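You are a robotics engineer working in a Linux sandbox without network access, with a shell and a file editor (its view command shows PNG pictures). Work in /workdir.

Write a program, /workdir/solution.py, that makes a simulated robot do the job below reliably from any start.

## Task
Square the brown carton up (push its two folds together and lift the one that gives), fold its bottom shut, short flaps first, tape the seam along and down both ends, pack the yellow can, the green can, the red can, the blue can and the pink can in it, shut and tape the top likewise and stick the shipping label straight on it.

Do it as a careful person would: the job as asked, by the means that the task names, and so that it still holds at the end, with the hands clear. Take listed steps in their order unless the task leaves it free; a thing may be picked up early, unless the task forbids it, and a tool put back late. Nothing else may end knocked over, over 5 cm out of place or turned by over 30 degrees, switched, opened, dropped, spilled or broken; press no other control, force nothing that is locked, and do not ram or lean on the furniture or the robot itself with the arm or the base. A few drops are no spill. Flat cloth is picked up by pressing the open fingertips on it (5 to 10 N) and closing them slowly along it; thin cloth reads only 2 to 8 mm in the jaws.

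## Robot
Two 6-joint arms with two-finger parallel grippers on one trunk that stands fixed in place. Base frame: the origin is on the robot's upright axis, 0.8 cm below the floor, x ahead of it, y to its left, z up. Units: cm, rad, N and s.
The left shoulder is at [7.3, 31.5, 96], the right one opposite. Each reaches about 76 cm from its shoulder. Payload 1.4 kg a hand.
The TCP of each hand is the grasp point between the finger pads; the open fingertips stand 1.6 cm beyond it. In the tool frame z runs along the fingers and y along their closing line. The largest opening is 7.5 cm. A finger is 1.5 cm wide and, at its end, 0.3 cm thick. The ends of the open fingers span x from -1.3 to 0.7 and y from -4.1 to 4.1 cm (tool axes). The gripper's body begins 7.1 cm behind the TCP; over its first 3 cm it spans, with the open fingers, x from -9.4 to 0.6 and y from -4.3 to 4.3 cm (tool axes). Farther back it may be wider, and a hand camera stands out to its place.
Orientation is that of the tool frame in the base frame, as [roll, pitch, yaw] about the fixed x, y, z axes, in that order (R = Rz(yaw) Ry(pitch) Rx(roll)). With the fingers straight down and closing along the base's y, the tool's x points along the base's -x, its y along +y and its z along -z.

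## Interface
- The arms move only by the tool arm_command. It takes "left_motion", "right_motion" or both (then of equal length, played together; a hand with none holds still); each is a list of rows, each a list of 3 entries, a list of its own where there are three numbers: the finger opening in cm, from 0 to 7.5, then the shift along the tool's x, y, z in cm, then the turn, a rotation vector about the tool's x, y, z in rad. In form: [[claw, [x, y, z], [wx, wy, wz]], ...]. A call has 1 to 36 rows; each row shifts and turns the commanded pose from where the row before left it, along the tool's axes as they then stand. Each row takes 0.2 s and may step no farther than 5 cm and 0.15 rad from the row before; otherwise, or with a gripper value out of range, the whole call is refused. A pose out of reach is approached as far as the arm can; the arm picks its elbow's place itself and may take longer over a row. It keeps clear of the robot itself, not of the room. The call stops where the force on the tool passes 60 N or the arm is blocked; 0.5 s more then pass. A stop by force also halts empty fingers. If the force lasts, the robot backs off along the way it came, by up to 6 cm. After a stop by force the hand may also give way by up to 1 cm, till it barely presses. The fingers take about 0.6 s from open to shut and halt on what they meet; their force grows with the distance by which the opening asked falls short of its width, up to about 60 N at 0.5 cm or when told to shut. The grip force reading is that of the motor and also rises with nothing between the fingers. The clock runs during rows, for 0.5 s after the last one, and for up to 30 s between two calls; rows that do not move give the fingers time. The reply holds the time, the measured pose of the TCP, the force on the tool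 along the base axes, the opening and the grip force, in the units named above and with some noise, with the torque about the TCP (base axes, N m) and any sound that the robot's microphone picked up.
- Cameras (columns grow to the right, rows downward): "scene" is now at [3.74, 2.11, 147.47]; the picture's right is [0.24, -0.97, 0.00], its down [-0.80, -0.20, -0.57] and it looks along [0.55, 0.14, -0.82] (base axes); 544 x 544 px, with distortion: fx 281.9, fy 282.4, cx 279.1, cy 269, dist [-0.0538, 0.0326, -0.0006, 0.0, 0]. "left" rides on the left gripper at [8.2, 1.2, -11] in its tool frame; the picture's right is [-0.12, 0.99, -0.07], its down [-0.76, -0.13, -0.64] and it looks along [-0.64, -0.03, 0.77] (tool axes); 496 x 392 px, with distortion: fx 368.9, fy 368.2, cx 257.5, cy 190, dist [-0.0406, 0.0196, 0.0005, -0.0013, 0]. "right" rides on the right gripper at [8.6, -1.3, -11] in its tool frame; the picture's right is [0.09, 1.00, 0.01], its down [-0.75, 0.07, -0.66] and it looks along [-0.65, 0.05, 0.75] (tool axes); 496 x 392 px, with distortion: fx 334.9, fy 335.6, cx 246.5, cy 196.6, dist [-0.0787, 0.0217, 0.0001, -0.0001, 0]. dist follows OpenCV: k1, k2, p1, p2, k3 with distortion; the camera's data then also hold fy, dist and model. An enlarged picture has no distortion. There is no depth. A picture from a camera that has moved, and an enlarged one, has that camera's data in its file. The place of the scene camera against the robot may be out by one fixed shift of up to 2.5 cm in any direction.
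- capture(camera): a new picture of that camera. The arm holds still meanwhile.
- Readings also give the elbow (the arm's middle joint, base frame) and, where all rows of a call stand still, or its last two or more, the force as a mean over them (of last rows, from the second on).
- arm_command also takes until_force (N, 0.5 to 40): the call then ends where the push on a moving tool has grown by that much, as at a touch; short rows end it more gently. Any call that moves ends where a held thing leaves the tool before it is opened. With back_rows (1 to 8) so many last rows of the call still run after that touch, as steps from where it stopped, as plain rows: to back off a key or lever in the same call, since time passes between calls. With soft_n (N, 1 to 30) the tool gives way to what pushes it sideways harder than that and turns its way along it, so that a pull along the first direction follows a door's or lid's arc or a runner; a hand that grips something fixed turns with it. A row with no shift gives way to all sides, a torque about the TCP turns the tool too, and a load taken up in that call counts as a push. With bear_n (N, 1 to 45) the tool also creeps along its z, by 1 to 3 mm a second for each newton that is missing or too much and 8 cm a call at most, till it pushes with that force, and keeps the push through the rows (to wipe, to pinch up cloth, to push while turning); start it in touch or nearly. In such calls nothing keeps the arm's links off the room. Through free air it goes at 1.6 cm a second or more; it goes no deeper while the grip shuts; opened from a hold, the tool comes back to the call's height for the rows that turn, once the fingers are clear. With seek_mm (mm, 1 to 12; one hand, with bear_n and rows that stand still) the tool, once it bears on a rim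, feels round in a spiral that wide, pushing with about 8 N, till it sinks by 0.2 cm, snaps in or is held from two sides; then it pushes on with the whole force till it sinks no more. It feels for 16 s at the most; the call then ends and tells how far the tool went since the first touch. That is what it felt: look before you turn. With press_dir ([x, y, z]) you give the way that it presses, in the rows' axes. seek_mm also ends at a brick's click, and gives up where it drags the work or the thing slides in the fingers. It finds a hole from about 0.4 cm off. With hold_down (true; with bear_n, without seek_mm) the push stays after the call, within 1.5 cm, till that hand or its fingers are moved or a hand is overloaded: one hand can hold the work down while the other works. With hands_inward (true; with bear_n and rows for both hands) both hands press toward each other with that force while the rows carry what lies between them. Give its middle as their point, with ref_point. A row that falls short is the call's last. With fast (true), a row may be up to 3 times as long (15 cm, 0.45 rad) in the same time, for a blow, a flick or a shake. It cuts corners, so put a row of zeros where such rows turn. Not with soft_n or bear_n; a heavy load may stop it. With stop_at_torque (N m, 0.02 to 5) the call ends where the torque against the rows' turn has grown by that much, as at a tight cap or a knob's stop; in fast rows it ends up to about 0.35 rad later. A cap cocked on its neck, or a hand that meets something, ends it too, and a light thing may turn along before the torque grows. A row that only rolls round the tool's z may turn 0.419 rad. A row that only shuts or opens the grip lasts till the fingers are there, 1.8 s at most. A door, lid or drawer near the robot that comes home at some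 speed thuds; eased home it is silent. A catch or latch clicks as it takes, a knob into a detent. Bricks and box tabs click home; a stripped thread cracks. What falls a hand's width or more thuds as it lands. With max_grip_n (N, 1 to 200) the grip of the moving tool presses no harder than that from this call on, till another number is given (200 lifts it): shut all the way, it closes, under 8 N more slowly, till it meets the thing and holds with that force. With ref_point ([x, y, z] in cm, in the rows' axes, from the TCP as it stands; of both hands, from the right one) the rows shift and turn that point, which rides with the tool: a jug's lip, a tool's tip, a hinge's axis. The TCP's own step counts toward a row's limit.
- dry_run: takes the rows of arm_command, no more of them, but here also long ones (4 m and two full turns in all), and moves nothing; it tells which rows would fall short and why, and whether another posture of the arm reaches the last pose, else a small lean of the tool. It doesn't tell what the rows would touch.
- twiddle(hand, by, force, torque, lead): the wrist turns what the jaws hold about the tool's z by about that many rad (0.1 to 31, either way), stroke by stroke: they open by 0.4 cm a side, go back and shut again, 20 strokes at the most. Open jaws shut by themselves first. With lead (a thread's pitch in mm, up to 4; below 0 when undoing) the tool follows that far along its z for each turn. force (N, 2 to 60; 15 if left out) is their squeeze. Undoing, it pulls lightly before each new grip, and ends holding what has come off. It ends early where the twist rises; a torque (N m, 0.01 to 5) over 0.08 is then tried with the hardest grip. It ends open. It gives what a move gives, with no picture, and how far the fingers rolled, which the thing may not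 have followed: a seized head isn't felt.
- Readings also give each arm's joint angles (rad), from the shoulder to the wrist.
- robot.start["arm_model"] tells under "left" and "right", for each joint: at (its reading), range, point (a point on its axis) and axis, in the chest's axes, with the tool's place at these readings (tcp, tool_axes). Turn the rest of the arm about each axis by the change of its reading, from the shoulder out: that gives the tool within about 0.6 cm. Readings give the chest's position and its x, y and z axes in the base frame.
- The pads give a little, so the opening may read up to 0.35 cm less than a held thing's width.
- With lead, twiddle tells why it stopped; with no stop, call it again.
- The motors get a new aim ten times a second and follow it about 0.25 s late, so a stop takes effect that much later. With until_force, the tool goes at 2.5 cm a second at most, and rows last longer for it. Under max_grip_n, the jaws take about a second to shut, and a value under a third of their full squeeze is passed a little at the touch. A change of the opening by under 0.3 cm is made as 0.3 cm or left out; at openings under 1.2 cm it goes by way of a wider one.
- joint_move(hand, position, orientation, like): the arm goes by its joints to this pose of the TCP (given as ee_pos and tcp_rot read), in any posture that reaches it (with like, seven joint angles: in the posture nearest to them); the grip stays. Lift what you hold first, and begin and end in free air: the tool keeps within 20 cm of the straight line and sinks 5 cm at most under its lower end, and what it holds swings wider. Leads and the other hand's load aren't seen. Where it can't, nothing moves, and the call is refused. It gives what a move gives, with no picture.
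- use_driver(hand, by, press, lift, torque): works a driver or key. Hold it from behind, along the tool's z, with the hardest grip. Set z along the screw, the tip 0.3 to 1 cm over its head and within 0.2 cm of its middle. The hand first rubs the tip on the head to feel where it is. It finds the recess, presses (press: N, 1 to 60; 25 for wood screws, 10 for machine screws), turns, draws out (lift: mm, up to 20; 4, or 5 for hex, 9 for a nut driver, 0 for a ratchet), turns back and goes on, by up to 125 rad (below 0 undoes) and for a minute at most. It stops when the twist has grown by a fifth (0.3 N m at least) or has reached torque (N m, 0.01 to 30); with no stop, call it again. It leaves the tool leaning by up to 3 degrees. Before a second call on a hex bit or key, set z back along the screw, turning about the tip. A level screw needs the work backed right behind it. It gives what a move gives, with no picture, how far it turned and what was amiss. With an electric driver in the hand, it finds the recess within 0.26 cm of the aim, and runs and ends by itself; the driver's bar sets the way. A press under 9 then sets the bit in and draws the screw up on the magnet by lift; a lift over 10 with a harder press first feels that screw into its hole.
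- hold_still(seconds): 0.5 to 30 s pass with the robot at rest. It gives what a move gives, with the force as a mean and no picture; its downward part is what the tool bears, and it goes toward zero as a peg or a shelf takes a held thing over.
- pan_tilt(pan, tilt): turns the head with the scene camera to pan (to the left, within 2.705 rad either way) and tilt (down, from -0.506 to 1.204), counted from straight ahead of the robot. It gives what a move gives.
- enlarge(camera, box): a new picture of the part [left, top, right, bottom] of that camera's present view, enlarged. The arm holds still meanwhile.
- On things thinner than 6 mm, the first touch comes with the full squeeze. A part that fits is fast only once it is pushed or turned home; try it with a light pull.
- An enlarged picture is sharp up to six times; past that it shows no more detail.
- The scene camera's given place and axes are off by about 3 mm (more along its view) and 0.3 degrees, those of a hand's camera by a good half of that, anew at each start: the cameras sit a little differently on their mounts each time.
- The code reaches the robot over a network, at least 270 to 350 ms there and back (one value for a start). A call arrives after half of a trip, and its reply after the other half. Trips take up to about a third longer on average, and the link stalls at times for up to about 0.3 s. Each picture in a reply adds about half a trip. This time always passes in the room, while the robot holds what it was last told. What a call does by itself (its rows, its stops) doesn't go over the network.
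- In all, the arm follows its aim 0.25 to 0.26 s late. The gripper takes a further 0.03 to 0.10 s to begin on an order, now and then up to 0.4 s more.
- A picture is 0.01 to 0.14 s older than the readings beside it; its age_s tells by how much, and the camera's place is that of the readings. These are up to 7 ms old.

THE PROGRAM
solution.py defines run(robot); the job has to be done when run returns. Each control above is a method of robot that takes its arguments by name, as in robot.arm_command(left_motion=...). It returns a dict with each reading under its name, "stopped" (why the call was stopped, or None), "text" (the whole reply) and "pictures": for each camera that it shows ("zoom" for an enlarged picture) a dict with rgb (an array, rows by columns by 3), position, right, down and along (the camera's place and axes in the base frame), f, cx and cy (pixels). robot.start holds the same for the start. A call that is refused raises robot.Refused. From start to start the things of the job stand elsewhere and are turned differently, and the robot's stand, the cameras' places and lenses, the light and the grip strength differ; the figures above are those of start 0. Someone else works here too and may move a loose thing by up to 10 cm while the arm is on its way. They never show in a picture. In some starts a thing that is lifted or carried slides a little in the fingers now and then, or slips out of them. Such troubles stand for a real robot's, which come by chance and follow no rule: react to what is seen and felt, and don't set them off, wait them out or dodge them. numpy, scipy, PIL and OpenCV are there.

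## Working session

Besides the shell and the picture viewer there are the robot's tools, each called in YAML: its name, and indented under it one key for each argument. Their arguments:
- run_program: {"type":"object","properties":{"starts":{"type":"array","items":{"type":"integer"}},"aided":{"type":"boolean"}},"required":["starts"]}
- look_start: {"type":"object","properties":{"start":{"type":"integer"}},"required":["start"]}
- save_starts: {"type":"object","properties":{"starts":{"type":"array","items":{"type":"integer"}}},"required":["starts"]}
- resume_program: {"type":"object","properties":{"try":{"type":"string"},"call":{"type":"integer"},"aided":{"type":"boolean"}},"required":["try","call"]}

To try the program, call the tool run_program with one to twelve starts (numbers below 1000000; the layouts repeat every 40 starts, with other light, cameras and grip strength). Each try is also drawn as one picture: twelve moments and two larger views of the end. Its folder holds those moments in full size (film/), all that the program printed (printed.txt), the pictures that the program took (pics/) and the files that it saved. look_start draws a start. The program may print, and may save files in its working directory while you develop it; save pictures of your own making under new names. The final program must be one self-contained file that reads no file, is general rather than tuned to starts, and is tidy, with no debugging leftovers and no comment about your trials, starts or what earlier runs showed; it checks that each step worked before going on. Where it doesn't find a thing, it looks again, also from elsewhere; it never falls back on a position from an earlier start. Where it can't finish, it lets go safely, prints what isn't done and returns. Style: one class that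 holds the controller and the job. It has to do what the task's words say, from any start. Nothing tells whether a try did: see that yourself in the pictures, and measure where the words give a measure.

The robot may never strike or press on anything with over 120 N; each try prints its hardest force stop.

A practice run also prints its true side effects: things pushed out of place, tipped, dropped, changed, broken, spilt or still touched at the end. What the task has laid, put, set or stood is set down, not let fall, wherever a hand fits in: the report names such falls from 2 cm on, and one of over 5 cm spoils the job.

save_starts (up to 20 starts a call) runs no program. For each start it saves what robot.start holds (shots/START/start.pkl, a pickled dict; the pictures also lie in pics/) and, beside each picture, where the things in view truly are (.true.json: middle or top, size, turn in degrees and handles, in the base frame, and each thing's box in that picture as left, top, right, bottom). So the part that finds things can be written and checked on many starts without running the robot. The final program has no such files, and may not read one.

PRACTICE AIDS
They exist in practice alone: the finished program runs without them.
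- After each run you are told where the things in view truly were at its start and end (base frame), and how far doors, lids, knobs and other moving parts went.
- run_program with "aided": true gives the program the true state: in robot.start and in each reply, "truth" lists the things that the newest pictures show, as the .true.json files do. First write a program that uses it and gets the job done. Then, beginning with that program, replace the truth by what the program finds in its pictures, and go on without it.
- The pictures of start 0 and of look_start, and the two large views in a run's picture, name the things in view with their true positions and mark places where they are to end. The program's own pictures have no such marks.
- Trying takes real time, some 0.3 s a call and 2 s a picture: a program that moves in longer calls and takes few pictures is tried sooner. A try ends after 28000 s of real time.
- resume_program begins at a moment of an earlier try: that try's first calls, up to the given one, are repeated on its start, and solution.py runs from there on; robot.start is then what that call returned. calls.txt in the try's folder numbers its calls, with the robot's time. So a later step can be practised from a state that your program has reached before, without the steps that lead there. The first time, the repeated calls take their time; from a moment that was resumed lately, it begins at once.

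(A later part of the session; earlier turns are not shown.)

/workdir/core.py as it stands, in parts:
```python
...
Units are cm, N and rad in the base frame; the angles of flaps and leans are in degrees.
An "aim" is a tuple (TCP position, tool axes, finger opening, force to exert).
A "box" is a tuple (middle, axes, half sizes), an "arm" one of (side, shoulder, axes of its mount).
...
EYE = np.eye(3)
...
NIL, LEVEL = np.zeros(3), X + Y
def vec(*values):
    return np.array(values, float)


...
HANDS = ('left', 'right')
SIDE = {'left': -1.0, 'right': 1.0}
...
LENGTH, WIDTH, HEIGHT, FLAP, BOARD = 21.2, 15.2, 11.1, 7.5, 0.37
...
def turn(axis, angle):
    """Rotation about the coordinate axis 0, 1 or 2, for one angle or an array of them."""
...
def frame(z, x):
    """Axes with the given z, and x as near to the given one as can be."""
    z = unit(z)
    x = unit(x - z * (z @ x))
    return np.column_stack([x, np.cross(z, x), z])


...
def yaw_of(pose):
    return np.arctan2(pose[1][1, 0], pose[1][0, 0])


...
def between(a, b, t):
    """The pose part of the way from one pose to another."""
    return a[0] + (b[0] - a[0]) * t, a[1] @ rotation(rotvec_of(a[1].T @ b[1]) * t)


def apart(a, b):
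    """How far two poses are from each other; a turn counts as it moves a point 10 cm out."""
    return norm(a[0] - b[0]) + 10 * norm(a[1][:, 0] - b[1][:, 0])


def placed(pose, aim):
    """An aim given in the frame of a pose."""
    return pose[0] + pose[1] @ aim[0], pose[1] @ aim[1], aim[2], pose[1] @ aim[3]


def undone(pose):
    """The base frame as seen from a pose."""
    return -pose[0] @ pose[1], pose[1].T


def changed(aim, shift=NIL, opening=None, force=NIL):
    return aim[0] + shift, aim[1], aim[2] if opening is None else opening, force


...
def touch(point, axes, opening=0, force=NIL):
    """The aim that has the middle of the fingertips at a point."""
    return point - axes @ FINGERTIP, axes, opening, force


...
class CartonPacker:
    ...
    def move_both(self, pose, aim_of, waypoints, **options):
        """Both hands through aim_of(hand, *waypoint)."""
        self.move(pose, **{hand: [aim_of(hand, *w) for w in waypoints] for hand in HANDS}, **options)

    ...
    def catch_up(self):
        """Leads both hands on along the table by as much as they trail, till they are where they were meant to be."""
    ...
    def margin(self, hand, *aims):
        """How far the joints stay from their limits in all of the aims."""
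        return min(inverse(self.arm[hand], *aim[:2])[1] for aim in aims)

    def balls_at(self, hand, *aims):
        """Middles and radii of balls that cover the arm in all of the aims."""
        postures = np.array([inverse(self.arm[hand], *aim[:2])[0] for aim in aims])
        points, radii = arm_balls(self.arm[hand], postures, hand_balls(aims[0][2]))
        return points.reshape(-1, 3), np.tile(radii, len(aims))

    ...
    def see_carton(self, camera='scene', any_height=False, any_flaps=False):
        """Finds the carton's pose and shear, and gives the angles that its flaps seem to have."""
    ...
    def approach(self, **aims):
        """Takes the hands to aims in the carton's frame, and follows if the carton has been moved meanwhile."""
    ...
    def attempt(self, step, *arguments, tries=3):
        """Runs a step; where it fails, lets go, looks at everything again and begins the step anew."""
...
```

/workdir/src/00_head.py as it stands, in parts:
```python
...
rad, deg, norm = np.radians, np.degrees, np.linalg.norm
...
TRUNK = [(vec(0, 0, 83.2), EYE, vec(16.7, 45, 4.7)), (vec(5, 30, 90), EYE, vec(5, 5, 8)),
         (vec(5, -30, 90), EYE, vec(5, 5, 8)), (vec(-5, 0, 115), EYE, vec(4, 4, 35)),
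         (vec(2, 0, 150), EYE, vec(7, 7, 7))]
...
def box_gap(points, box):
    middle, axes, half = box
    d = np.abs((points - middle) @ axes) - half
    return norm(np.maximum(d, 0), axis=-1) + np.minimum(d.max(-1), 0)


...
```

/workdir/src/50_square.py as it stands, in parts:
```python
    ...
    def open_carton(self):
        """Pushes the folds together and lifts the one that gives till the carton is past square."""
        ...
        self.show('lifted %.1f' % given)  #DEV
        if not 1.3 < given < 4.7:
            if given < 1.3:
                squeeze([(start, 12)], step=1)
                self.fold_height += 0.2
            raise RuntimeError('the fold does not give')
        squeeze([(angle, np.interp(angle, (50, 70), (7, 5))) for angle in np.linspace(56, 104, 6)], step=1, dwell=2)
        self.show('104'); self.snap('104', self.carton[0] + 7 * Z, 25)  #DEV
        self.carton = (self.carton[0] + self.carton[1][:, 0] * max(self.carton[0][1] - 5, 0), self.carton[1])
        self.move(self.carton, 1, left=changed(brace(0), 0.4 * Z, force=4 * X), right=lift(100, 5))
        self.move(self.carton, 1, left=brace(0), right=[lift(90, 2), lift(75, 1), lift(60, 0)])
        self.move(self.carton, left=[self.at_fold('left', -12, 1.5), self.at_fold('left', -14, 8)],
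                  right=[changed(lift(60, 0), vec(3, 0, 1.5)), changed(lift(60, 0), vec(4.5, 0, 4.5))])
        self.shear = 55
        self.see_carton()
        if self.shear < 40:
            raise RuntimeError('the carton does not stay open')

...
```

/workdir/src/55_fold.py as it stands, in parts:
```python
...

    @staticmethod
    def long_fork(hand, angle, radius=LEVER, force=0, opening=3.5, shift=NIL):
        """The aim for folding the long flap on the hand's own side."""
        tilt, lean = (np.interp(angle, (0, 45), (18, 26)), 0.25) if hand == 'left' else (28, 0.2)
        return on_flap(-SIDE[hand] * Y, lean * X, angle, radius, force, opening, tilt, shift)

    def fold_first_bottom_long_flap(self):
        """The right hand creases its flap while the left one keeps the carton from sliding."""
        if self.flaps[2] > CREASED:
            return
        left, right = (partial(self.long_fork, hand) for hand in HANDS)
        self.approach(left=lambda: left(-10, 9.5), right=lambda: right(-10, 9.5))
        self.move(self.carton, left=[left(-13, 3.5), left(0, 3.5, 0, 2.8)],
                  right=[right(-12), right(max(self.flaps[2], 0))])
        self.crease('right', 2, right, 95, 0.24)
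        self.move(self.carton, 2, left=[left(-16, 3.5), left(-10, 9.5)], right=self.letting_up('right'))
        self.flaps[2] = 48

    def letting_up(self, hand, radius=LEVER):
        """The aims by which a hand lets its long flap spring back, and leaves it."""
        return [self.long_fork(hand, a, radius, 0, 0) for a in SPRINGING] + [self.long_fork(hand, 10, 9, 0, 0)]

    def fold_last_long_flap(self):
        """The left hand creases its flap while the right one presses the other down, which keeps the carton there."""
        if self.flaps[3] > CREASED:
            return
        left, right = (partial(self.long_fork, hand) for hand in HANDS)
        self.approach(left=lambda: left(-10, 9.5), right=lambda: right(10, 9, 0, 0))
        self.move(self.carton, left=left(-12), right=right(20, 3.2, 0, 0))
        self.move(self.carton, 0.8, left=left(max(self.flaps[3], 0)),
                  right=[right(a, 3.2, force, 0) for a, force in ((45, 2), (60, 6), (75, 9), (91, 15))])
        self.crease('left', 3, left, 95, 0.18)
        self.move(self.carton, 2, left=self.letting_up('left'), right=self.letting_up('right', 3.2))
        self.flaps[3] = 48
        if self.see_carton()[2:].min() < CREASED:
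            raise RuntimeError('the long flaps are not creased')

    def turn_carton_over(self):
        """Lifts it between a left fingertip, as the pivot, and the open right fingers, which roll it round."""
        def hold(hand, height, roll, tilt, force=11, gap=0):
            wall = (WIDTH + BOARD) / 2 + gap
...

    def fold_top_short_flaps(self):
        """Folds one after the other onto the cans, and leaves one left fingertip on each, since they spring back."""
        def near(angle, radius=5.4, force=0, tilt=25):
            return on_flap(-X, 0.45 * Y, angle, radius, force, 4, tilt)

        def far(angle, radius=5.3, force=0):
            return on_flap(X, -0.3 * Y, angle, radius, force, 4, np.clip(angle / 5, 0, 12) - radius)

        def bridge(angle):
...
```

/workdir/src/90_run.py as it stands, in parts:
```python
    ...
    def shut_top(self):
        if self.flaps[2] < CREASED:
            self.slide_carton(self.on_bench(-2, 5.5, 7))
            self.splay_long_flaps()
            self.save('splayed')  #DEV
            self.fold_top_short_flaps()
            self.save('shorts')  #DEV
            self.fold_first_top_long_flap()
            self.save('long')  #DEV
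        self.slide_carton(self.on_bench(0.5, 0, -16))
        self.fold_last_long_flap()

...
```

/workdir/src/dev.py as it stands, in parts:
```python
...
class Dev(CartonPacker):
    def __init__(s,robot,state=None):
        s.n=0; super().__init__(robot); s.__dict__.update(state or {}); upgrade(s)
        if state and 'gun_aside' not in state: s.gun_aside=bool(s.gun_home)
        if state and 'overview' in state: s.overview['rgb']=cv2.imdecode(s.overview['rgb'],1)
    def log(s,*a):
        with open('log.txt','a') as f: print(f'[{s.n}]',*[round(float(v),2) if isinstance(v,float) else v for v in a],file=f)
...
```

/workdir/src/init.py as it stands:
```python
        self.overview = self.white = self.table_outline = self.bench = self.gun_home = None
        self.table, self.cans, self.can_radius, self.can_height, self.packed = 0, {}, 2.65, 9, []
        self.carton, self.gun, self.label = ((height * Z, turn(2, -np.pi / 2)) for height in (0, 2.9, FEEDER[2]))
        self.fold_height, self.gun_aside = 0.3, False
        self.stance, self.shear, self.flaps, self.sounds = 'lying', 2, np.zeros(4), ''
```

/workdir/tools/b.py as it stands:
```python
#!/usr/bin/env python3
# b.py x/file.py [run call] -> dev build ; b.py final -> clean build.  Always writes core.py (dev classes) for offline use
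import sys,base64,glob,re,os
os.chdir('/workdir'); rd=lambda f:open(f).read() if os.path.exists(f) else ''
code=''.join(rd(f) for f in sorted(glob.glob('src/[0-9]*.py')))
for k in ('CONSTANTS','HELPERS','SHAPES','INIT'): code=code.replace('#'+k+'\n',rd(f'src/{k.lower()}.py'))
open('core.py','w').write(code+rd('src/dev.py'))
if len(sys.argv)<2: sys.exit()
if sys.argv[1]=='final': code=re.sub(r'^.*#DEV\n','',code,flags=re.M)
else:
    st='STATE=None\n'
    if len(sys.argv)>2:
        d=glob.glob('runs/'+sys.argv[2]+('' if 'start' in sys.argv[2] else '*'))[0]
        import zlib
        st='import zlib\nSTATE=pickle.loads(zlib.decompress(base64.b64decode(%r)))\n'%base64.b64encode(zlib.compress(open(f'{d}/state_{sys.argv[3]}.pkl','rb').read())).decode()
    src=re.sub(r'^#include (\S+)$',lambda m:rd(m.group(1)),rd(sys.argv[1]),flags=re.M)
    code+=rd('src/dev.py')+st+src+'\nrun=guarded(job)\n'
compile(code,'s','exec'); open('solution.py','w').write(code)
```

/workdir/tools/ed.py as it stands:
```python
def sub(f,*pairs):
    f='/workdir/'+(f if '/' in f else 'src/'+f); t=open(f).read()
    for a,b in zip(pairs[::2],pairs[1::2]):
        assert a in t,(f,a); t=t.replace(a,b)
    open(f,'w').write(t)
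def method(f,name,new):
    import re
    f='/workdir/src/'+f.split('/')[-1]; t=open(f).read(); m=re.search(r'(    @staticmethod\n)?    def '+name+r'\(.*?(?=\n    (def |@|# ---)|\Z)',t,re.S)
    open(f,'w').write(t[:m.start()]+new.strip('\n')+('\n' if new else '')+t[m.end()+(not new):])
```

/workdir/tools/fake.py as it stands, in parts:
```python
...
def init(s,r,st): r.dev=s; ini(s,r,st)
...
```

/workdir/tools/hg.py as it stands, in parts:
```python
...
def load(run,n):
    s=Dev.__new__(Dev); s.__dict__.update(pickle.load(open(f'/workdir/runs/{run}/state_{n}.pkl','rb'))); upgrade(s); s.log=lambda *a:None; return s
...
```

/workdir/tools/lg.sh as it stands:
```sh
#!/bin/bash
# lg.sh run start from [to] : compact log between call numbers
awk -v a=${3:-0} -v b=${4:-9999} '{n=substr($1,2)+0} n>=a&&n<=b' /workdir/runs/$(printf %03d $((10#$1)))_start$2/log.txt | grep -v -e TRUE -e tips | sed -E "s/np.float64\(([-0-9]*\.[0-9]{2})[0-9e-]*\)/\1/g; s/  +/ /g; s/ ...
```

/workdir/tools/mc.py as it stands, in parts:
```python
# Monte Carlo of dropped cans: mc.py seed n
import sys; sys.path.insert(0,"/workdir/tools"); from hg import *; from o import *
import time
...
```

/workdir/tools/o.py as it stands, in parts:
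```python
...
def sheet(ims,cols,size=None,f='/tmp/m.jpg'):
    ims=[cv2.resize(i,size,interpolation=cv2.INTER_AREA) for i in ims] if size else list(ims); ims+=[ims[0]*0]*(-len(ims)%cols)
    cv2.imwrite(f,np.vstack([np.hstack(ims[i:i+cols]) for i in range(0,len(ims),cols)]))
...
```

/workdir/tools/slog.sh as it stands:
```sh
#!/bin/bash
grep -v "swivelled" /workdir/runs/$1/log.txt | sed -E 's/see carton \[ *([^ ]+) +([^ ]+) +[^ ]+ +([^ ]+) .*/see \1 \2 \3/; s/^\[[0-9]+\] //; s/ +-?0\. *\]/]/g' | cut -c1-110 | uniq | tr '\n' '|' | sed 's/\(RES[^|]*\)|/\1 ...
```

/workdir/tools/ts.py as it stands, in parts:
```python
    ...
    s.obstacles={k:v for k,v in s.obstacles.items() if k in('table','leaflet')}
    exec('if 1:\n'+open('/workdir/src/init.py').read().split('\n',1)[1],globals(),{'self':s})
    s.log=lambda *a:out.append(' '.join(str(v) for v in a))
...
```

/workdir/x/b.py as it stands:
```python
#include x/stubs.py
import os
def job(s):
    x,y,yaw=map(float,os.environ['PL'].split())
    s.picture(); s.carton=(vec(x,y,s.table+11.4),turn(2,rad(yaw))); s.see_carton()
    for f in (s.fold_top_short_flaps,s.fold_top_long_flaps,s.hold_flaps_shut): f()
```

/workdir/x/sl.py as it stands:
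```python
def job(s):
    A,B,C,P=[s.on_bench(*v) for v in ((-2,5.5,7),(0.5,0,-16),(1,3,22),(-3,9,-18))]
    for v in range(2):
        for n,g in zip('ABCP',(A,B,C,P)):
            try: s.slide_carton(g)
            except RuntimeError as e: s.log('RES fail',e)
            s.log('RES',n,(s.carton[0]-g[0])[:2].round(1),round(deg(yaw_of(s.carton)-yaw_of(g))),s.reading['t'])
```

```bash
cd /workdir && python3 - <<'EOF'
import sys; sys.path.insert(0,'tools')
from ed import *
s=open('src/55_fold.py').read()
a=s.index('    @staticmethod\n    def clasp('); b=s.index('    def fold_top_short_flaps')
s=s[:a]+'''    @staticmethod
    def clasp(pose, way, hand, gap=0, force=0, rise=0):
        """The aim with shut fingers against a long wall of the packed carton, bearing some of its weight.

        The hands face each other to shift it (way 0), and are staggered to turn it left (1) or right (-1).
        """
        out, lean = -SIDE[hand] * Y, vec(0.1 + 0.3 * SIDE[hand] * yaw_of(pose), 0, -0.34)
        point = out * ((WIDTH + BOARD) / 2 + gap) + vec(way * (3 * way + 5.5 * SIDE[hand]), 0, rise - 3.5)
        return placed(pose, touch(point, frame(lean - out, 0.3 * Z - X), 0, force * (0.22 * Z - out)))

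    def push_carton(self, goal):
        """Takes the packed carton between both hands and leads it toward a pose; learns how hard it is to turn."""
        def move(pose, *waypoints):
            self.move_both((NIL, EYE), partial(self.clasp, pose, way), waypoints, step=1)

        def beside(hand):
            return placed(undone(self.carton), self.clasp(self.carton, way, hand, 3, 0, 3))

        twist, aside = yaw_of(goal) - yaw_of(self.carton), (goal[0] - self.carton[0]) @ self.carton[1][:, 1]
        way = np.sign(twist) if abs(twist) > 0.12 and -20 < aside / twist < 8 else 0
        force = self.turning_force if way else 12
        self.approach(**{hand: partial(beside, hand) for hand in HANDS})
        self.log('way', way, float(force))  #DEV
        move(self.carton, (1.7,), (0,), (0, force))
        poses = [between(self.carton, goal, t) for t in (0.3, 0.6, 1)]
        self.move(step=1, **{hand: [self.clasp(pose, way, hand, 0, force) for pose in poses] for hand in HANDS})
        self.catch_up()
        move(goal, (0, force), (0,), (1,), (2.5, 0, 4))
        self.carton = goal
        self.see_carton()
        self.turning_force = np.clip(self.turning_force + 15 * way * (yaw_of(goal) - yaw_of(self.carton)), 1, 6.5)

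    def slide_carton(self, goal):
        for slack in (2, 2.5, 3):
            if apart(self.carton, goal) > slack:
                self.push_carton(goal)
        if apart(self.carton, goal) > 4:
            raise RuntimeError('the carton does not follow the hands')

'''+s[b:]
open('src/55_fold.py','w').write(s)
sub('src/init.py',"self.fold_height, self.gun_aside = 0.3, False","self.fold_height, self.turning_force, self.gun_aside = 0.3, 3.5, False")
sub('src/dev.py',"        if state and 'gun_aside' not in state","        if state and 'turning_force' not in state: s.turning_force=3.5\n        if state and 'gun_aside' not in state")
EOF
python3 tools/b.py x/sl.py 114_start318 396
```

```text
(no output)
```

resume_program:
  try: "114_start318"
  call: 396

```text
start 318: the program ran to its end; ended at 923 s after 64 calls; force stops 0; side effects: none; picture: runs/122_start318/film.png
truly, at the start (base frame, cm): brown carton middle [42.6, 4.3, 74.9], turned -87.0 degrees; yellow can middle [58.5, 36.0, 78.8], turned -33.0 degrees; brown carton inside top [37.7, 4.1, 82.5], turned -87.0 degrees; green can middle [43.1, 31.4, 78.8], turned 50.0 degrees; red can middle [30.8, 17.3, 78.8], turned -137.0 degrees; blue can middle [47.8, 19.1, 78.8], turned -32.0 degrees; pink can middle [60.8, 24.2, 78.8], turned -108.0 degrees; brown carton back bottom flap middle [34.0, -11.1, 75.8], turned to 0.0 degrees (shut 90.0, open 0.0); brown carton front bottom flap middle [33.3, 3.9, 74.9], turned to 0.0 degrees (shut 90.0, open 0.0); brown carton left bottom flap middle [33.5, 6.9, 75.5], turned to 0.0 degrees (shut 90.0, open 0.0); brown carton back wall middle [43.3, -10.7, 75.8], turned to 178.0 degrees (shut 90.0, open 0.0); brown carton left wall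 middle [42.5, 7.3, 75.5], turned to 2.0 degrees (shut 90.0, open 0.0); brown carton back top flap middle [52.7, -10.2, 75.8], turned to 0.0 degrees (shut 90.0, open 0.0); brown carton front top flap middle [52.0, 4.7, 74.9], turned to 0.0 degrees (shut 90.0, open 0.0); brown carton left top flap middle [51.5, 7.7, 75.5], turned to 0.0 degrees (shut 90.0, open 0.0)
truly, at the end (base frame, cm): brown carton middle [35.8, 1.6, 80.4], turned 161.0 degrees; yellow can middle [43.1, 4.4, 79.5], turned -69.0 degrees; green can middle [36.5, 6.6, 79.2], turned 81.0 degrees; red can middle [30.3, 8.9, 79.5], turned -56.0 degrees; blue can middle [42.4, 11.5, 79.5], turned -102.0 degrees; pink can middle [35.0, 14.4, 79.5], turned -168.0 degrees; shipping label middle [56.7, -40.6, 82.2], turned -87.0 degrees; brown carton front top flap middle [35.8, 1.7, 89.8], turned to 1.3 degrees (shut 90.0, open 0.0); brown carton back top flap middle [40.3, 16.3, 89.8], turned to -0.6 degrees (shut 90.0, open 0.0); brown carton back wall middle [40.3, 16.3, 80.4], turned to 92.6 degrees (shut 90.0, open 0.0); brown carton left top flap middle [48.2, 5.4, 89.4], turned to -1.2 degrees (shut 90.0, open 0.0); brown carton left wall middle [48.1, 5.4, 80.4], turned to 87.4 degrees (shut 90.0, open 0.0); brown carton right top flap middle [28.0, 12.4, 89.4], turned to 1.2 degrees (shut 90.0, open 0.0); brown carton front bottom flap middle [37.1, 5.2, 74.9], turned to 90.1 degrees (shut 90.0, open 0.0); brown carton right wall middle [28.0, 12.5, 80.4], turned to 87.4 degrees (shut 90.0, open 0.0); brown carton back bottom flap middle [39.0, 12.7, 74.9], turned to 90.1 degrees (shut 90.0, open 0.0)
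truly, parts that move: brown carton back bottom flap turns from 90 (shut) to 0 (open) degrees: 0 at the start, 0 to 90.3 on the way, 90.1 at the end; brown carton front bottom flap turns from 90 (shut) to 0 (open) degrees: 0 at the start, 0 to 90.3 on the way, 90.1 at the end; brown carton left bottom flap turns from 90 (shut) to 0 (open) degrees: 0 at the start, 0 to 90 on the way, 89.8 at the end; brown carton back wall turns from 90 (shut) to 0 (open) degrees: 178 at the start, 92.6 to 178 on the way, 92.6 at the end; brown carton left wall turns from 90 (shut) to 0 (open) degrees: 2 at the start, 2 to 87.4 on the way, 87.4 at the end; brown carton back top flap turns from 90 (shut) to 0 (open) degrees: 0 at the start, -0.6 to 0 on the way, -0.6 at the end; brown carton front top flap turns from 90 (shut) to 0 (open) degrees: 0 at the start, 0 to 1.3 on the way, 1.3 at the end; brown carton left top flap turns from 90 (shut) to 0 (open) degrees: 0 at the start, -1.2 to 0 on the way, -1.2 at the end
```

```bash
cd /workdir && tools/slog.sh 122_start318 | sed 's/short [^|]*|/s|/g'; python3 tools/b.py x/sl.py 114_start301 396
```

```text
see 38. 9.2 -18.|way 1.0 3.5|s|see 36.5 5.4 12.|way 0 12.0|s|see 38.5 5.6 10.|RES A [-0.5  0.1] 3 829.2
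see 38.4 5.6 10.|way 0 12.0|s|see 41.7 -0. -10.|RES B [ 0.2] 6 842.1
see 41.7 -0. -10.|way 1.0 2.28|s|see 43.3 4. 24.|RES C [1.3 1. ] 2 855.3
see 43.3 4. 24.|way -1.0 1.68|s|LEANT 10.99|see 39.6 8.5 -21.|RES P [ 1.6 -0.5] -3 869.9
see 39.7 8.5 -20.|way 1.0 1.02|s|see 38. 5.6 7.|RES A [-1.   0.1] 0 881.6
see 38. 5.6 7.|way 0 12.0|s|see 41.2 0.1 -11.|RES B [-0.3  0.1] 5 895.0
see 41.2 0.1 -11.|way 1.0 1.02|s|see 42.5 3.7 22.|RES C [0.5 0.7] 0 908.0
see 42.5 3.7 21.|way -1.0 1.13|s|LEANT 10.99|see 38.4 9. -19.|RES P [0.4] -1 922.0
CHECKPOINT end t 922.0|
```

resume_program:
  try: "114_start301"
  call: 396

```text
start 301: the program ran to its end; ended at 960 s after 81 calls; force stops 0; side effects: none; picture: runs/123_start301/film.png
truly, at the start (base frame, cm): brown carton middle [44.3, 0.0, 74.3], turned -87.0 degrees; yellow can middle [47.8, 37.5, 78.3], turned 66.0 degrees; brown carton inside top [39.4, -0.3, 82.0], turned -87.0 degrees; green can middle [38.0, 26.4, 78.3], turned 153.0 degrees; red can middle [42.8, 17.5, 78.3], turned 177.0 degrees; blue can middle [63.1, 26.8, 78.3], turned 140.0 degrees; pink can middle [30.6, 20.7, 78.3], turned 64.0 degrees; brown carton back bottom flap middle [35.8, -15.5, 75.2], turned to 0.0 degrees (shut 90.0, open 0.0); brown carton front bottom flap middle [35.0, -0.5, 74.3], turned to 0.0 degrees (shut 90.0, open 0.0); brown carton left bottom flap middle [35.2, 2.5, 74.9], turned to 0.0 degrees (shut 90.0, open 0.0); brown carton back wall middle [45.2, -15.0, 75.2], turned to 178.0 degrees (shut 90.0, open 0.0); brown carton left wall middle [44.2, 3.0, 74.9], turned to 2.0 degrees (shut 90.0, open 0.0); brown carton back top flap middle [54.5, -14.5, 75.2], turned to 0.0 degrees (shut 90.0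, open 0.0); brown carton front top flap middle [53.7, 0.5, 74.3], turned to 0.0 degrees (shut 90.0, open 0.0); brown carton left top flap middle [53.2, 3.5, 74.9], turned to 0.0 degrees (shut 90.0, open 0.0)
truly, at the end (base frame, cm): brown carton middle [35.9, 1.8, 79.8], turned 159.0 degrees; yellow can middle [42.5, 3.9, 79.0], turned 106.0 degrees; green can middle [36.5, 5.7, 78.8], turned -36.0 degrees; red can middle [30.1, 8.4, 79.0], turned 48.0 degrees; blue can middle [42.0, 12.3, 78.9], turned -162.0 degrees; pink can middle [35.3, 14.2, 79.0], turned -48.0 degrees; brown carton front top flap middle [35.9, 1.8, 89.2], turned to 0.5 degrees (shut 90.0, open 0.0); brown carton back top flap middle [40.8, 16.3, 89.2], turned to -0.4 degrees (shut 90.0, open 0.0); brown carton back wall middle [40.8, 16.3, 79.8], turned to 92.6 degrees (shut 90.0, open 0.0); brown carton left top flap middle [48.4, 5.2, 88.8], turned to -0.2 degrees (shut 90.0, open 0.0); brown carton left wall middle [48.3, 5.2, 79.8], turned to 87.4 degrees (shut 90.0, open 0.0); brown carton front bottom flap middle [37.3, 5.3, 74.3], turned to 90.0 degrees (shut 90.0, open 0.0); brown carton right top flap middle [28.4, 12.9, 88.8], turned to -0.2 degrees (shut 90.0, open 0.0); brown carton right wall middle [28.4, 12.9, 79.8], turned to 87.4 degrees (shut 90.0, open 0.0); brown carton back bottom flap middle [39.4, 12.8, 74.3], turned to 90.0 degrees (shut 90.0, open 0.0); brown carton left bottom flap middle [44.7, 6.4, 74.7], turned to 89.7 degrees (shut 90.0, open 0.0)
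truly, parts that move: brown carton back bottom flap turns from 90 (shut) to 0 (open) degrees: 0 at the start, 0 to 90.2 on the way, 90 at the end; brown carton front bottom flap turns from 90 (shut) to 0 (open) degrees: 0 at the start, 0 to 90.2 on the way, 90 at the end; brown carton left bottom flap turns from 90 (shut) to 0 (open) degrees: 0 at the start, 0 to 89.9 on the way, 89.7 at the end; brown carton back wall turns from 90 (shut) to 0 (open) degrees: 178 at the start, 92.6 to 178 on the way, 92.6 at the end; brown carton left wall turns from 90 (shut) to 0 (open) degrees: 2 at the start, 2 to 87.4 on the way, 87.4 at the end; brown carton back top flap turns from 90 (shut) to 0 (open) degrees: 0 at the start, -0.4 to 0 on the way, -0.4 at the end; brown carton front top flap turns from 90 (shut) to 0 (open) degrees: 0 at the start, 0 to 0.5 on the way, 0.5 at the end; brown carton left top flap turns from 90 (shut) to 0 (open) degrees: 0 at the start, -0.2 to 0 on the way, -0.2 at the end
```

```bash
cd /workdir && tools/slog.sh 123_start301 | sed 's/short [^|]*|/s|/g'
```

```text
see 37.8 8.6 -18.|way 1.0 3.5|s|s|see 35.8 4.8 -9.|way 1.0 6.5|s|see 37.1 5.4 5.|RES A [-1.9 -0.1] -2 839.5
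see 37.1 5.4 6.|way 0 12.0|s|s|s|see 40.4 0.2 -16.|RES B [-1.1  0.2] 0 855.9
see 40.4 0.2 -16.|way 1.0 6.5|s|see 41.8 3.1 18.|RES C [-0.2  0.1] -4 868.7
see 41.8 3.1 18.|way -1.0 6.5|s|s|see 37.9 8.8 -16.|RES P [-0.1 -0.2] 2 884.5
see 37.9 8.8 -16.|way 1.0 6.5|s|s|see 37. 4.9 10.|way 0 12.0|s|s|see 39.1 5.5 1.|RES A [ 0.1] -6 912.8
see 39.1 5.4 0.|way 0 12.0|s|s|see 40.5 -0.1 -14.|RES B [-1.  -0.1] 2 928.3
see 40.4 -0.1 -14.|way 1.0 5.77|s|see 41.2 2.9 21.|RES C [-0.8 -0.1] -1 941.2
see 41.2 2.8 20.|way -1.0 6.16|s|s|s|see 37.6 9.2 -21.|RES P [-0.4  0.2] -3 959.7
CHECKPOINT end t 959.7|
```

```bash
cd /workdir && sed -i 's/self.slide_carton(self.on_bench(-2, 5.5, 7))/self.slide_carton(self.on_bench(-1.3, 5.5, 7))/' src/90_run.py && grep -n -A3 "^TRUNK" src/00_head.py; W=150 tools/lg.sh 114 316 165 196 | cut -c1-190 | head -30; python3 tools/b.py; cat > /tmp/c.py <<'EOF'
import sys; sys.path.insert(0,"/workdir/tools"); from hg import *; from o import *
s=load('114_start316',186)
print(s.bench,s.carton[0],deg(yaw_of(s.carton)),s.shear)
foot, slant, across = HEIGHT / 2 + FLAP, WIDTH * np.cos(rad(s.shear)), WIDTH * np.sin(rad(s.shear))
def pinch(tipped, pitch, lift, opening=0):
    fingers = turn(0, -rad(pitch)) @ Z
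    hinge = turn(0, -rad(tipped)) @ vec(slant, -HEIGHT - FLAP, across)
    return vec(0, foot, lift) + hinge - 5.5 * fingers, frame(fingers, X), opening, NIL
for yaw in (-105,-97,-90,-75):
  for x,y in ((39,4.3),(41,4.3),(43,4.3),(45,4.3),(41,0),(43,0),(41,-2)):
    P=vec(x,y,s.carton[0][2]),turn(2,rad(yaw)); o=[]
    for a in (changed(pinch(0,120,0.5,4),-5.5*Y),changed(pinch(0,120,-0.8,4),-4.5*Y),pinch(0,120,-2.3,4)):
        b=s.balls_at('right',placed(P,a)); g=box_gap(b[0],TRUNK[0])-b[1]; o.append('%4.1f(%d) m%.2f'%(g.min(),g.argmin(),s.margin('right',placed(P,a))))
    print(yaw,x,y,*o,b[0][g.argmin()].round())
EOF
python3 /tmp/c.py
```

```text
43:TRUNK = [(vec(0, 0, 83.2), EYE, vec(16.7, 45, 4.7)), (vec(5, 30, 90), EYE, vec(5, 5, 8)),
44-         (vec(5, -30, 90), EYE, vec(5, 5, 8)), (vec(-5, 0, 115), EYE, vec(4, 4, 35)),
45-         (vec(2, 0, 150), EYE, vec(7, 7, 7))]
46-#CONSTANTS
[165] see carton [39.8 2.1 73.4 -102 2 0 0 0 0] 0.92 T lw2
[167] short [0.3 -1.2 0] [-0.2 -1 -0]
[168] short [0.4 -1 0] [-0.2 -0.9 -0]
[169] short [0.3 -0.7 0] [-0.3 -0.6 -0]
[171] see carton [40 10.6 73.4 -104 2 0 0 0 0] 0.92 T lw2
[171] room 1.84 0.84
[171] CP room t 291.4
[174] see carton [40 10.6 73.4 -104 2 0 0 0 0] 0.97 T lw2
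[175] expect a hand does not get down to its fold [-0.1 0.2 0.3] [-0.6 -0 0.4]
[175] level 73.26 {'left': -0.03, 'right': 0.03}
[178] seated | l [42.5 20.6 73.5] lag [0.1 -0.2 0.3] F [-2 -8 -3] w 0.0 | r [34 -13.9 73.9] lag [0 0.1 -0.1] F [2 8 1] w 0.0
[180] lifted 3.2 | l [42.6 20.7 73.4] lag [0.1 -0.1 0.1] F [-2 -8 -2] w 0.0 | r [35.5 -8.5 85.3] lag [0.3 0.6 0.9] F [1 6 -4] w 0.0
[181] 104 | l [42.6 20.8 73.4] lag [0.1 -0 0.1] F [-1 -3 -2] w 0.0 | r [38.6 4.8 88.1] lag [0.2 0.7 0.3] F [0 1 -3] w 0.0
[186] see carton [38.1 4.3 73.3 -104 56 0 0 0 0] 0.99 T lw54
[186] CP stand_carton_up t 325.6
[189] see carton [38.1 4.3 73.3 -104 56 0 0 0 0] 0.96 T lw54
[190] TEXT right hand out of reach, approached as far as the arm can: row 1 (row 1: the arm would meet the robot's body; short by 1.3 cm and 0.0 rad)
[191] TROUBLE a move failed: out of reach
[41.    0.   73.26] [38.1   4.26 73.26] -103.72803369480958 56.4
-105 39 4.3 -0.8(14) m0.37 -0.9(15) m0.45 -0.5(16) m0.50 [19.  3. 89.]
-105 41 4.3  0.6(14) m0.45 -0.2(16) m0.51  1.4(16) m0.50 [21.  3. 89.]
-105 43 4.3  1.2(16) m0.51  0.4(16) m0.50  2.3(10) m0.50 [19. -7. 92.]
-105 45 4.3  2.0(16) m0.50  1.8(16) m0.50  3.1(9) m0.50 [20.  7. 95.]
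-105 41 0  0.6(14) m0.51 -0.2(16) m0.51  1.4(16) m0.50 [21. -2. 89.]
-105 43 0  1.2(16) m0.50  0.4(16) m0.50  2.3(10) m0.50 [ 19. -11.  92.]
-105 41 -2  0.6(14) m0.51 -0.2(16) m0.51  1.4(16) m0.50 [21. -4. 89.]
-97 39 4.3 -0.7(14) m0.50 -1.0(15) m0.50 -0.1(16) m0.51 [19. -0. 89.]
-97 41 4.3  0.7(15) m0.50 -0.2(16) m0.50  1.8(16) m0.52 [21. -0. 89.]
-97 43 4.3  1.3(16) m0.50  0.5(16) m0.50  2.5(9) m0.53 [18.  3. 95.]
-97 45 4.3  2.2(16) m0.51  2.0(16) m0.51  3.1(9) m0.55 [20.  3. 95.]
-97 41 0  0.7(15) m0.50 -0.2(16) m0.50  1.8(16) m0.53 [21. -4. 89.]
-97 43 0  1.3(16) m0.50  0.5(16) m0.51  2.5(9) m0.55 [18. -1. 95.]
-97 41 -2  0.7(15) m0.50 -0.2(16) m0.50  1.8(16) m0.53 [21. -6. 89.]
-90 39 4.3 -0.2(14) m0.50 -0.8(15) m0.51  0.5(16) m0.55 [20. -2. 89.]
-90 41 4.3  0.8(15) m0.51 -0.1(16) m0.52  2.2(8) m0.57 [19.  0. 93.]
-90 43 4.3  1.5(16) m0.53  0.9(16) m0.54  2.6(9) m0.60 [18.  0. 95.]
-90 45 4.3  2.6(16) m0.55  2.5(16) m0.57  3.2(9) m0.63 [20.  0. 95.]
-90 41 0  0.8(15) m0.52 -0.1(16) m0.53  2.2(8) m0.59 [19. -4. 93.]
-90 43 0  1.5(16) m0.54  0.9(16) m0.56  2.6(9) m0.60 [18. -4. 95.]
-90 41 -2  0.8(15) m0.52 -0.1(16) m0.53  2.2(8) m0.50 [19. -6. 93.]
-75 39 4.3  0.6(15) m0.40 -0.2(17) m0.39  1.5(17) m0.44 [21. -2. 89.]
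-75 41 4.3  1.2(17) m0.40  0.4(17) m0.39  2.6(9) m0.46 [18. -6. 95.]
-75 43 4.3  2.1(17) m0.40  1.8(17) m0.40  3.2(9) m0.49 [20. -6. 95.]
-75 45 4.3  3.4(17) m0.42  3.6(17) m0.42  4.2(9) m0.52 [22. -6. 95.]
-75 41 0  1.2(17) m0.23  0.4(17) m0.22  2.6(9) m0.29 [ 18. -10.  95.]
-75 43 0  2.1(17) m0.24  1.8(17) m0.24  3.2(9) m0.33 [ 20. -10.  95.]
-75 41 -2  1.2(17) m0.16  0.4(17) m0.15  2.6(9) m0.22 [ 18. -12.  95.]
```

```bash
cd /workdir && python3 - <<'EOF'
import sys; sys.path.insert(0,'tools')
from ed import *
sub('src/50_square.py',"""        self.carton = (self.carton[0] + self.carton[1][:, 0] * max(self.carton[0][1] - 5, 0), self.carton[1])
""","""        x, y, z = self.carton[0] + self.carton[1][:, 0] * max(self.carton[0][1] - 5, 0)
        self.carton = vec(max(x, self.bench[0] + 0.7), y, z), self.carton[1]
""")
EOF
cat > x/su.py <<'EOF'
def job(s):
    s.open_carton()
    s.attempt(s.stand_carton_up)
EOF
python3 tools/b.py x/su.py 114_start316 171; grep -E "gun" runs/114_start296/log.txt | cut -c1-120; sed -n '/def see_gun(/,/def see_label/p' src/30_eyes.py
```

```text
[83] SEARCH tape gun
[85] see tape gun [ 48.7 -25.3  77.8 249. ] 0.84 off [-1.  -0.3  0.   1.2]
[108] see tape gun [  49.1  -25.8   77.8 -112. ] 0.98 off [-0.6 -0.8  0.  -0.4]
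[118] see tape gun [ 48.8 -34.1  77.8 -79. ] 0.94 off [-0.9  0.   0.   0.7]
[118] place [43.74 12.   74.85] -83.0 {'feeder': 1.1, 'green': -3.9, 'blue': 1.8, 'pink': 1.2, 'gun handle': 1.5}
[137] place [43.74 12.   74.85] -83.0 {'feeder': 1.1, 'pink': 1.2, 'gun handle': 1.5}
[243] see tape gun [ 48.7 -33.9  77.8 -79. ] 0.98 off [-1.   0.2  0.1  0.7]
[246] TROUBLE the tape gun slipped out of the hand
[262] see tape gun [ 44.9 -30.6  77.8 -78. ] 0.98 off [-0.7  0.3  0.1 -2.6]
[264] see tape gun [ 44.7 -30.8  77.8 -74. ] 0.99 off [-0.9  0.1  0.1  0.6]
[308] see tape gun [ 44.3 -31.   77.8 -75. ] 0.99 off [-0.9  0.   0.1  0.9]
[523] see tape gun [ 44.2 -30.9  77.8 -75. ] 0.98 off [-1.   0.1  0.1  0.9]
[567] see tape gun [ 43.8 -31.2  77.8 -75. ] 0.99 off [-1.   0.1  0.1  0.5]
[567] CHECKPOINT put_gun_back  t 1160.9
[569] see tape gun [ 43.8 -31.1  77.8 -76. ] 0.98 off [-1.   0.2  0.1  0.4]
[572] TROUBLE the tape gun slipped out of the hand
[586] CHECKPOINT put_gun_back  t 1188.6
[588] see tape gun [ 42.7 -31.3  77.8 -73. ] 0.98 off [-0.9  0.1  0.1  1.2]
[598] see tape gun [  48.4  -26.8   77.8 -111. ] 0.98 off [-0.7 -0.2  0.1  0.2]
    def see_gun(self, camera):
        self.gun = p, axes = self.see_rigid('tape gun', 'tape', gun_shape, self.gun, camera, 0.1)
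        self.obstacles |= {part: (p + axes @ middle, axes, half) for part, (middle, half) in GUN_PARTS.items()}

    def see_label(self, camera='scene'):
```

resume_program:
  try: "114_start316"
  call: 171

```text
start 316: the program ran to its end; ended at 351 s after 25 calls; force stops 0; side effects: none; picture: runs/124_start316/film.png
truly, at the start (base frame, cm): yellow can middle [60.1, 0.9, 77.3], turned -137.0 degrees; brown carton inside top [35.3, 3.6, 81.0], turned -102.0 degrees; green can middle [62.1, 16.2, 77.3], turned 105.0 degrees; red can middle [27.7, 32.4, 77.3], turned -5.0 degrees; blue can middle [44.2, 21.0, 77.3], turned 87.0 degrees; pink can middle [54.8, 25.1, 77.3], turned -163.0 degrees; shipping label middle [51.8, -31.5, 80.7], turned -103.0 degrees; red tape gun middle [37.3, -43.7, 76.1], turned -79.0 degrees; label feeder middle [54.4, -32.0, 76.9], turned -103.0 degrees; brown carton right wall middle [36.4, -15.1, 73.6], turned to 2.0 degrees (shut 90.0, open 0.0); brown carton right bottom flap middle [27.6, -13.2, 73.6], turned to -0.0 degrees (shut 90.0, open 0.0); brown carton right top flap middle [45.2, -16.9, 73.6], turned to -0.0 degrees (shut 90.0, open 0.0); brown carton back wall middle [37.0, -12.1, 74.3], turned to 178.0 degrees (shut 90.0, open 0.0); brown carton back bottom flap middle [27.8, -10.2, 74.3], turned to 0.0 degrees (shut 90.0, open 0.0); brown carton back top flap middle [46.2, -14.1, 74.3], turned to 0.0 degrees (shut 90.0, open 0.0)
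truly, at the end (base frame, cm): brown carton middle [30.8, 1.7, 86.3], turned -72.0 degrees; yellow can middle [64.0, 27.2, 77.3], turned -136.0 degrees; brown carton inside top [38.1, 4.1, 91.3], turned -72.0 degrees; green can middle [62.1, 16.2, 77.3], turned 105.0 degrees; red can middle [29.8, 38.3, 77.3], turned -14.0 degrees; blue can middle [37.9, 46.3, 77.3], turned -105.0 degrees; pink can middle [47.9, 42.5, 77.3], turned 137.0 degrees; shipping label middle [51.8, -31.5, 80.7], turned -103.0 degrees; brown carton back bottom flap middle [45.5, -1.9, 95.7], turned to 3.5 degrees (shut 90.0, open 0.0); brown carton right bottom flap middle [41.6, -10.2, 95.3], turned to -0.7 degrees (shut 90.0, open 0.0); brown carton front bottom flap middle [30.8, 1.7, 95.7], turned to 0.0 degrees (shut 90.0, open 0.0); brown carton back wall middle [45.8, -1.8, 86.3], turned to 122.5 degrees (shut 90.0, open 0.0); brown carton left bottom flap middle [35.0, 10.1, 95.3], turned to 0.0 degrees (shut 90.0, open 0.0); brown carton right wall middle [41.6, -10.2, 86.3], turned to 57.5 degrees (shut 90.0, open 0.0); brown carton left wall middle [35.0, 10.1, 86.3], turned to 57.5 degrees (shut 90.0, open 0.0); brown carton back top flap middle [45.8, -1.8, 76.9], turned to -0.0 degrees (shut 90.0, open 0.0)
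truly, parts that move: brown carton right wall turns from 90 (shut) to 0 (open) degrees: 2 at the start, 2 to 108.5 on the way, 57.5 at the end; brown carton right bottom flap turns from 90 (shut) to 0 (open) degrees: -0 at the start, -7.3 to -0 on the way, -0.7 at the end; brown carton right top flap turns from 90 (shut) to 0 (open) degrees: -0 at the start, -0 to -0 on the way, -0 at the end; brown carton back wall turns from 90 (shut) to 0 (open) degrees: 178 at the start, 71.5 to 178 on the way, 122.5 at the end; brown carton back bottom flap turns from 90 (shut) to 0 (open) degrees: 0 at the start, -10.6 to 18.2 on the way, 3.5 at the end; brown carton back top flap turns from 90 (shut) to 0 (open) degrees: 0 at the start, 0 to 0 on the way, -0 at the end; brown carton left top flap turns from 90 (shut) to 0 (open) degrees: 0 at the start, 0 to 0 on the way, 0 at the end; brown carton left wall turns from 90 (shut) to 0 (open) degrees: 2 at the start, 2 to 108.5 on the way, 57.5 at the end
```

```bash
cd /workdir && cut -c1-130 runs/124_start316/log.txt | tail -7
```

```text
[181] 104 | l [42.4 20.8 73.4] lag [-0.1  0.1  0.1] F [-1. -4. -2.] w 0.0 | r [38.6  4.8 88. ] lag [0.2 0.7 0.3] F [ 0.  1. -3.] w
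[182] 104 TRUE lewa=2 ([40.3, 10.9, 73.3], -104.0, 0) [35.5, 12.1, 81.0]
[186] see carton [  41.2    4.3   73.3 -105.    56.     0.     0.     0.     0. ] 0.98 T lw2
[186] CHECKPOINT stand_carton_up  t 325.2
[189] see carton [  41.2    4.2   73.3 -105.    56.     0.     0.     0.     0. ] 0.95 T lw2
[196] see carton [ 38.   -0.6  91.9 -72.   57.    0.    0.    0.    0. ] 0.91 T lw2
[196] CHECKPOINT end t 350.2
```

```bash
cd /workdir && cat runs/113_start296/printed.txt | cut -c1-200; ls runs/113_start296 runs/113_start296/pics | head -30 | tr '\n' ' '; ls runs/113_start296/pics | wc -l; head -c 600 runs/113_start296/calls.txt; ls runs/113_start296/pics/*.png | sed 's#.*/##' | tr '\n' ' ' | cut -c1-2500
```

```text
The carton is packed, taped and labelled.
runs/113_start296: calls.txt film film.png pics printed.txt solution.py  runs/113_start296/pics: 000_left.json 000_left.png 000_right.json 000_right.png 000_scene.json 000_scene.png 005_scene.json 005_scene.png 006_zoom.json 006_zoom.png 008_left.json 008_left.png 011_left.json 011_left.png 013_left.json 013_left.png 017_left.json 017_left.png 019_left.json 019_left.png 022_left.json 282
1 2.1 s arm_command
2 6.1 s arm_command
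3 7.5 s pan_tilt
4 7.8 s capture
5 8.4 s enlarge
6 11.7 s arm_command
7 11.9 s capture
8 15.7 s arm_command
9 16.0 s capture
10 18.4 s arm_command
11 18.7 s capture
12 27.1 s arm_command
13 28.3 s arm_command
14 28.6 s capture
15 31.0 s arm_command
16 31.3 s capture
17 33.5 s arm_command
18 33.8 s capture
19 36.0 s arm_command
20 36.2 s capture
21 39.0 s arm_command
22 39.5 s enlarge
23 41.4 s arm_command
24 41.7 s enlarge
25 46.1 s arm_command
26 46.4 s enlarge
27 49.6 s arm_command
28 49.9 s enlarge
29 53.4 s arm_command
30 53.7 s enlarge
31 56.3 s arm000_left.png 000_right.png 000_scene.png 005_scene.png 006_zoom.png 008_left.png 011_left.png 013_left.png 017_left.png 019_left.png 022_left.png 024_left.png 027_zoom.png 029_zoom.png 032_zoom.png 034_zoom.png 037_zoom.png 039_zoom.png 042_zoom.png 044_zoom.png 047_zoom.png 049_zoom.png 053_right.png 056_right.png 058_right.png 061_right.png 063_right.png 066_right.png 068_right.png 071_zoom.png 073_zoom.png 075_zoom.png 078_zoom.png 080_zoom.png 083_zoom.png 085_zoom.png 087_zoom.png 090_zoom.png 092_zoom.png 095_scene.png 098_scene.png 099_zoom.png 100_zoom.png 101_zoom.png 102_zoom.png 103_scene.png 104_zoom.png 105_scene.png 106_zoom.png 107_zoom.png 108_zoom.png 109_scene.png 110_zoom.png 111_scene.png 112_zoom.png 113_scene.png 114_zoom.png 115_zoom.png 116_scene.png 117_zoom.png 118_scene.png 119_zoom.png 120_zoom.png 121_zoom.png 122_zoom.png 123_zoom.png 124_zoom.png 125_zoom.png 126_zoom.png 129_right.png 140_right.png 144_left.png 157_zoom.png 164_zoom.png 167_zoom.png 174_zoom.png 177_zoom.png 190_zoom.png 194_zoom.png 201_zoom.png 205_zoom.png 213_zoom.png 216_zoom.png 226_zoom.png 231_zoom.png 234_zoom.png 237_zoom.png 241_zoom.png 245_zoom.png 252_zoom.png 255_zoom.png 265_zoom.png 275_zoom.png 277_right.png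 282_zoom.png 284_zoom.png 287_zoom.png 325_right.png 328_zoom.png 336_zoom.png 339_zoom.png 345_zoom.png 347_left.png 354_zoom.png 361_left.png 368_zoom.png 375_left.png 385_left.png 391_zoom.png 398_left.png 408_left.png 414_zoom.png 421_left.png 428_zoom.png 436_zoom.png 444_zoom.png 447_zoom.png 456_zoom.png 464_zoom.png 472_zoom.png 475_zoom.png 485_zoom.png 489_zoom.png 493_zoom.png 497_zoom.png 507_zoom.png 509_right.png 514_zoom.png 516_zoom.png 518_zoom.png 550_right.png 552_right.png 562_right.png 565_scene.png 566_zoom.png 567_zoom.png 569_zoom.png 573_zoom.png 575_zoom.png 577_zoom.png 604_zoom.png 
```

```bash
cd /workdir && rm -f /tmp/m.jpg && python3 - <<'EOF'
import sys; sys.path.insert(0,"/workdir/tools"); from o import *
d='runs/113_start296/pics/'
ims=[]
for n in ('098_scene','118_scene','129_right','140_right','562_right','565_scene'):
    im=cv2.imread(d+n+'.png'); j=json.load(open(d+n+'.json'))
    c={k:np.array(v) if isinstance(v,list) else v for k,v in j.items()}
    if not ims: print(list(j))
    xs=np.arange(75,20,-1/7); ys=np.arange(-5,-60,-1/7)
    P=np.stack(np.broadcast_arrays(xs[:,None],ys[None],79.),-1)-c['position']
    q=P@np.c_[c['right'],c['down'],c['along']]; u=q[...,:2]/q[...,2:]; r2=(u*u).sum(-1,keepdims=True)
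    k=c.get('dist',[0,0]); u=u*(1+k[0]*r2+k[1]*r2*r2)*c.get('f',c.get('fx'))+[c['cx'],c['cy']]
    v=cv2.remap(im,u.astype(np.float32),None,1); cv2.putText(v,n,(5,20),0,0.6,(0,255,255),2); ims.append(v)
sheet(ims,3)
EOF
```

```text
['position', 'right', 'down', 'along', 'f', 'cx', 'cy', 'fy', 'dist', 'model', 'age_s']
```

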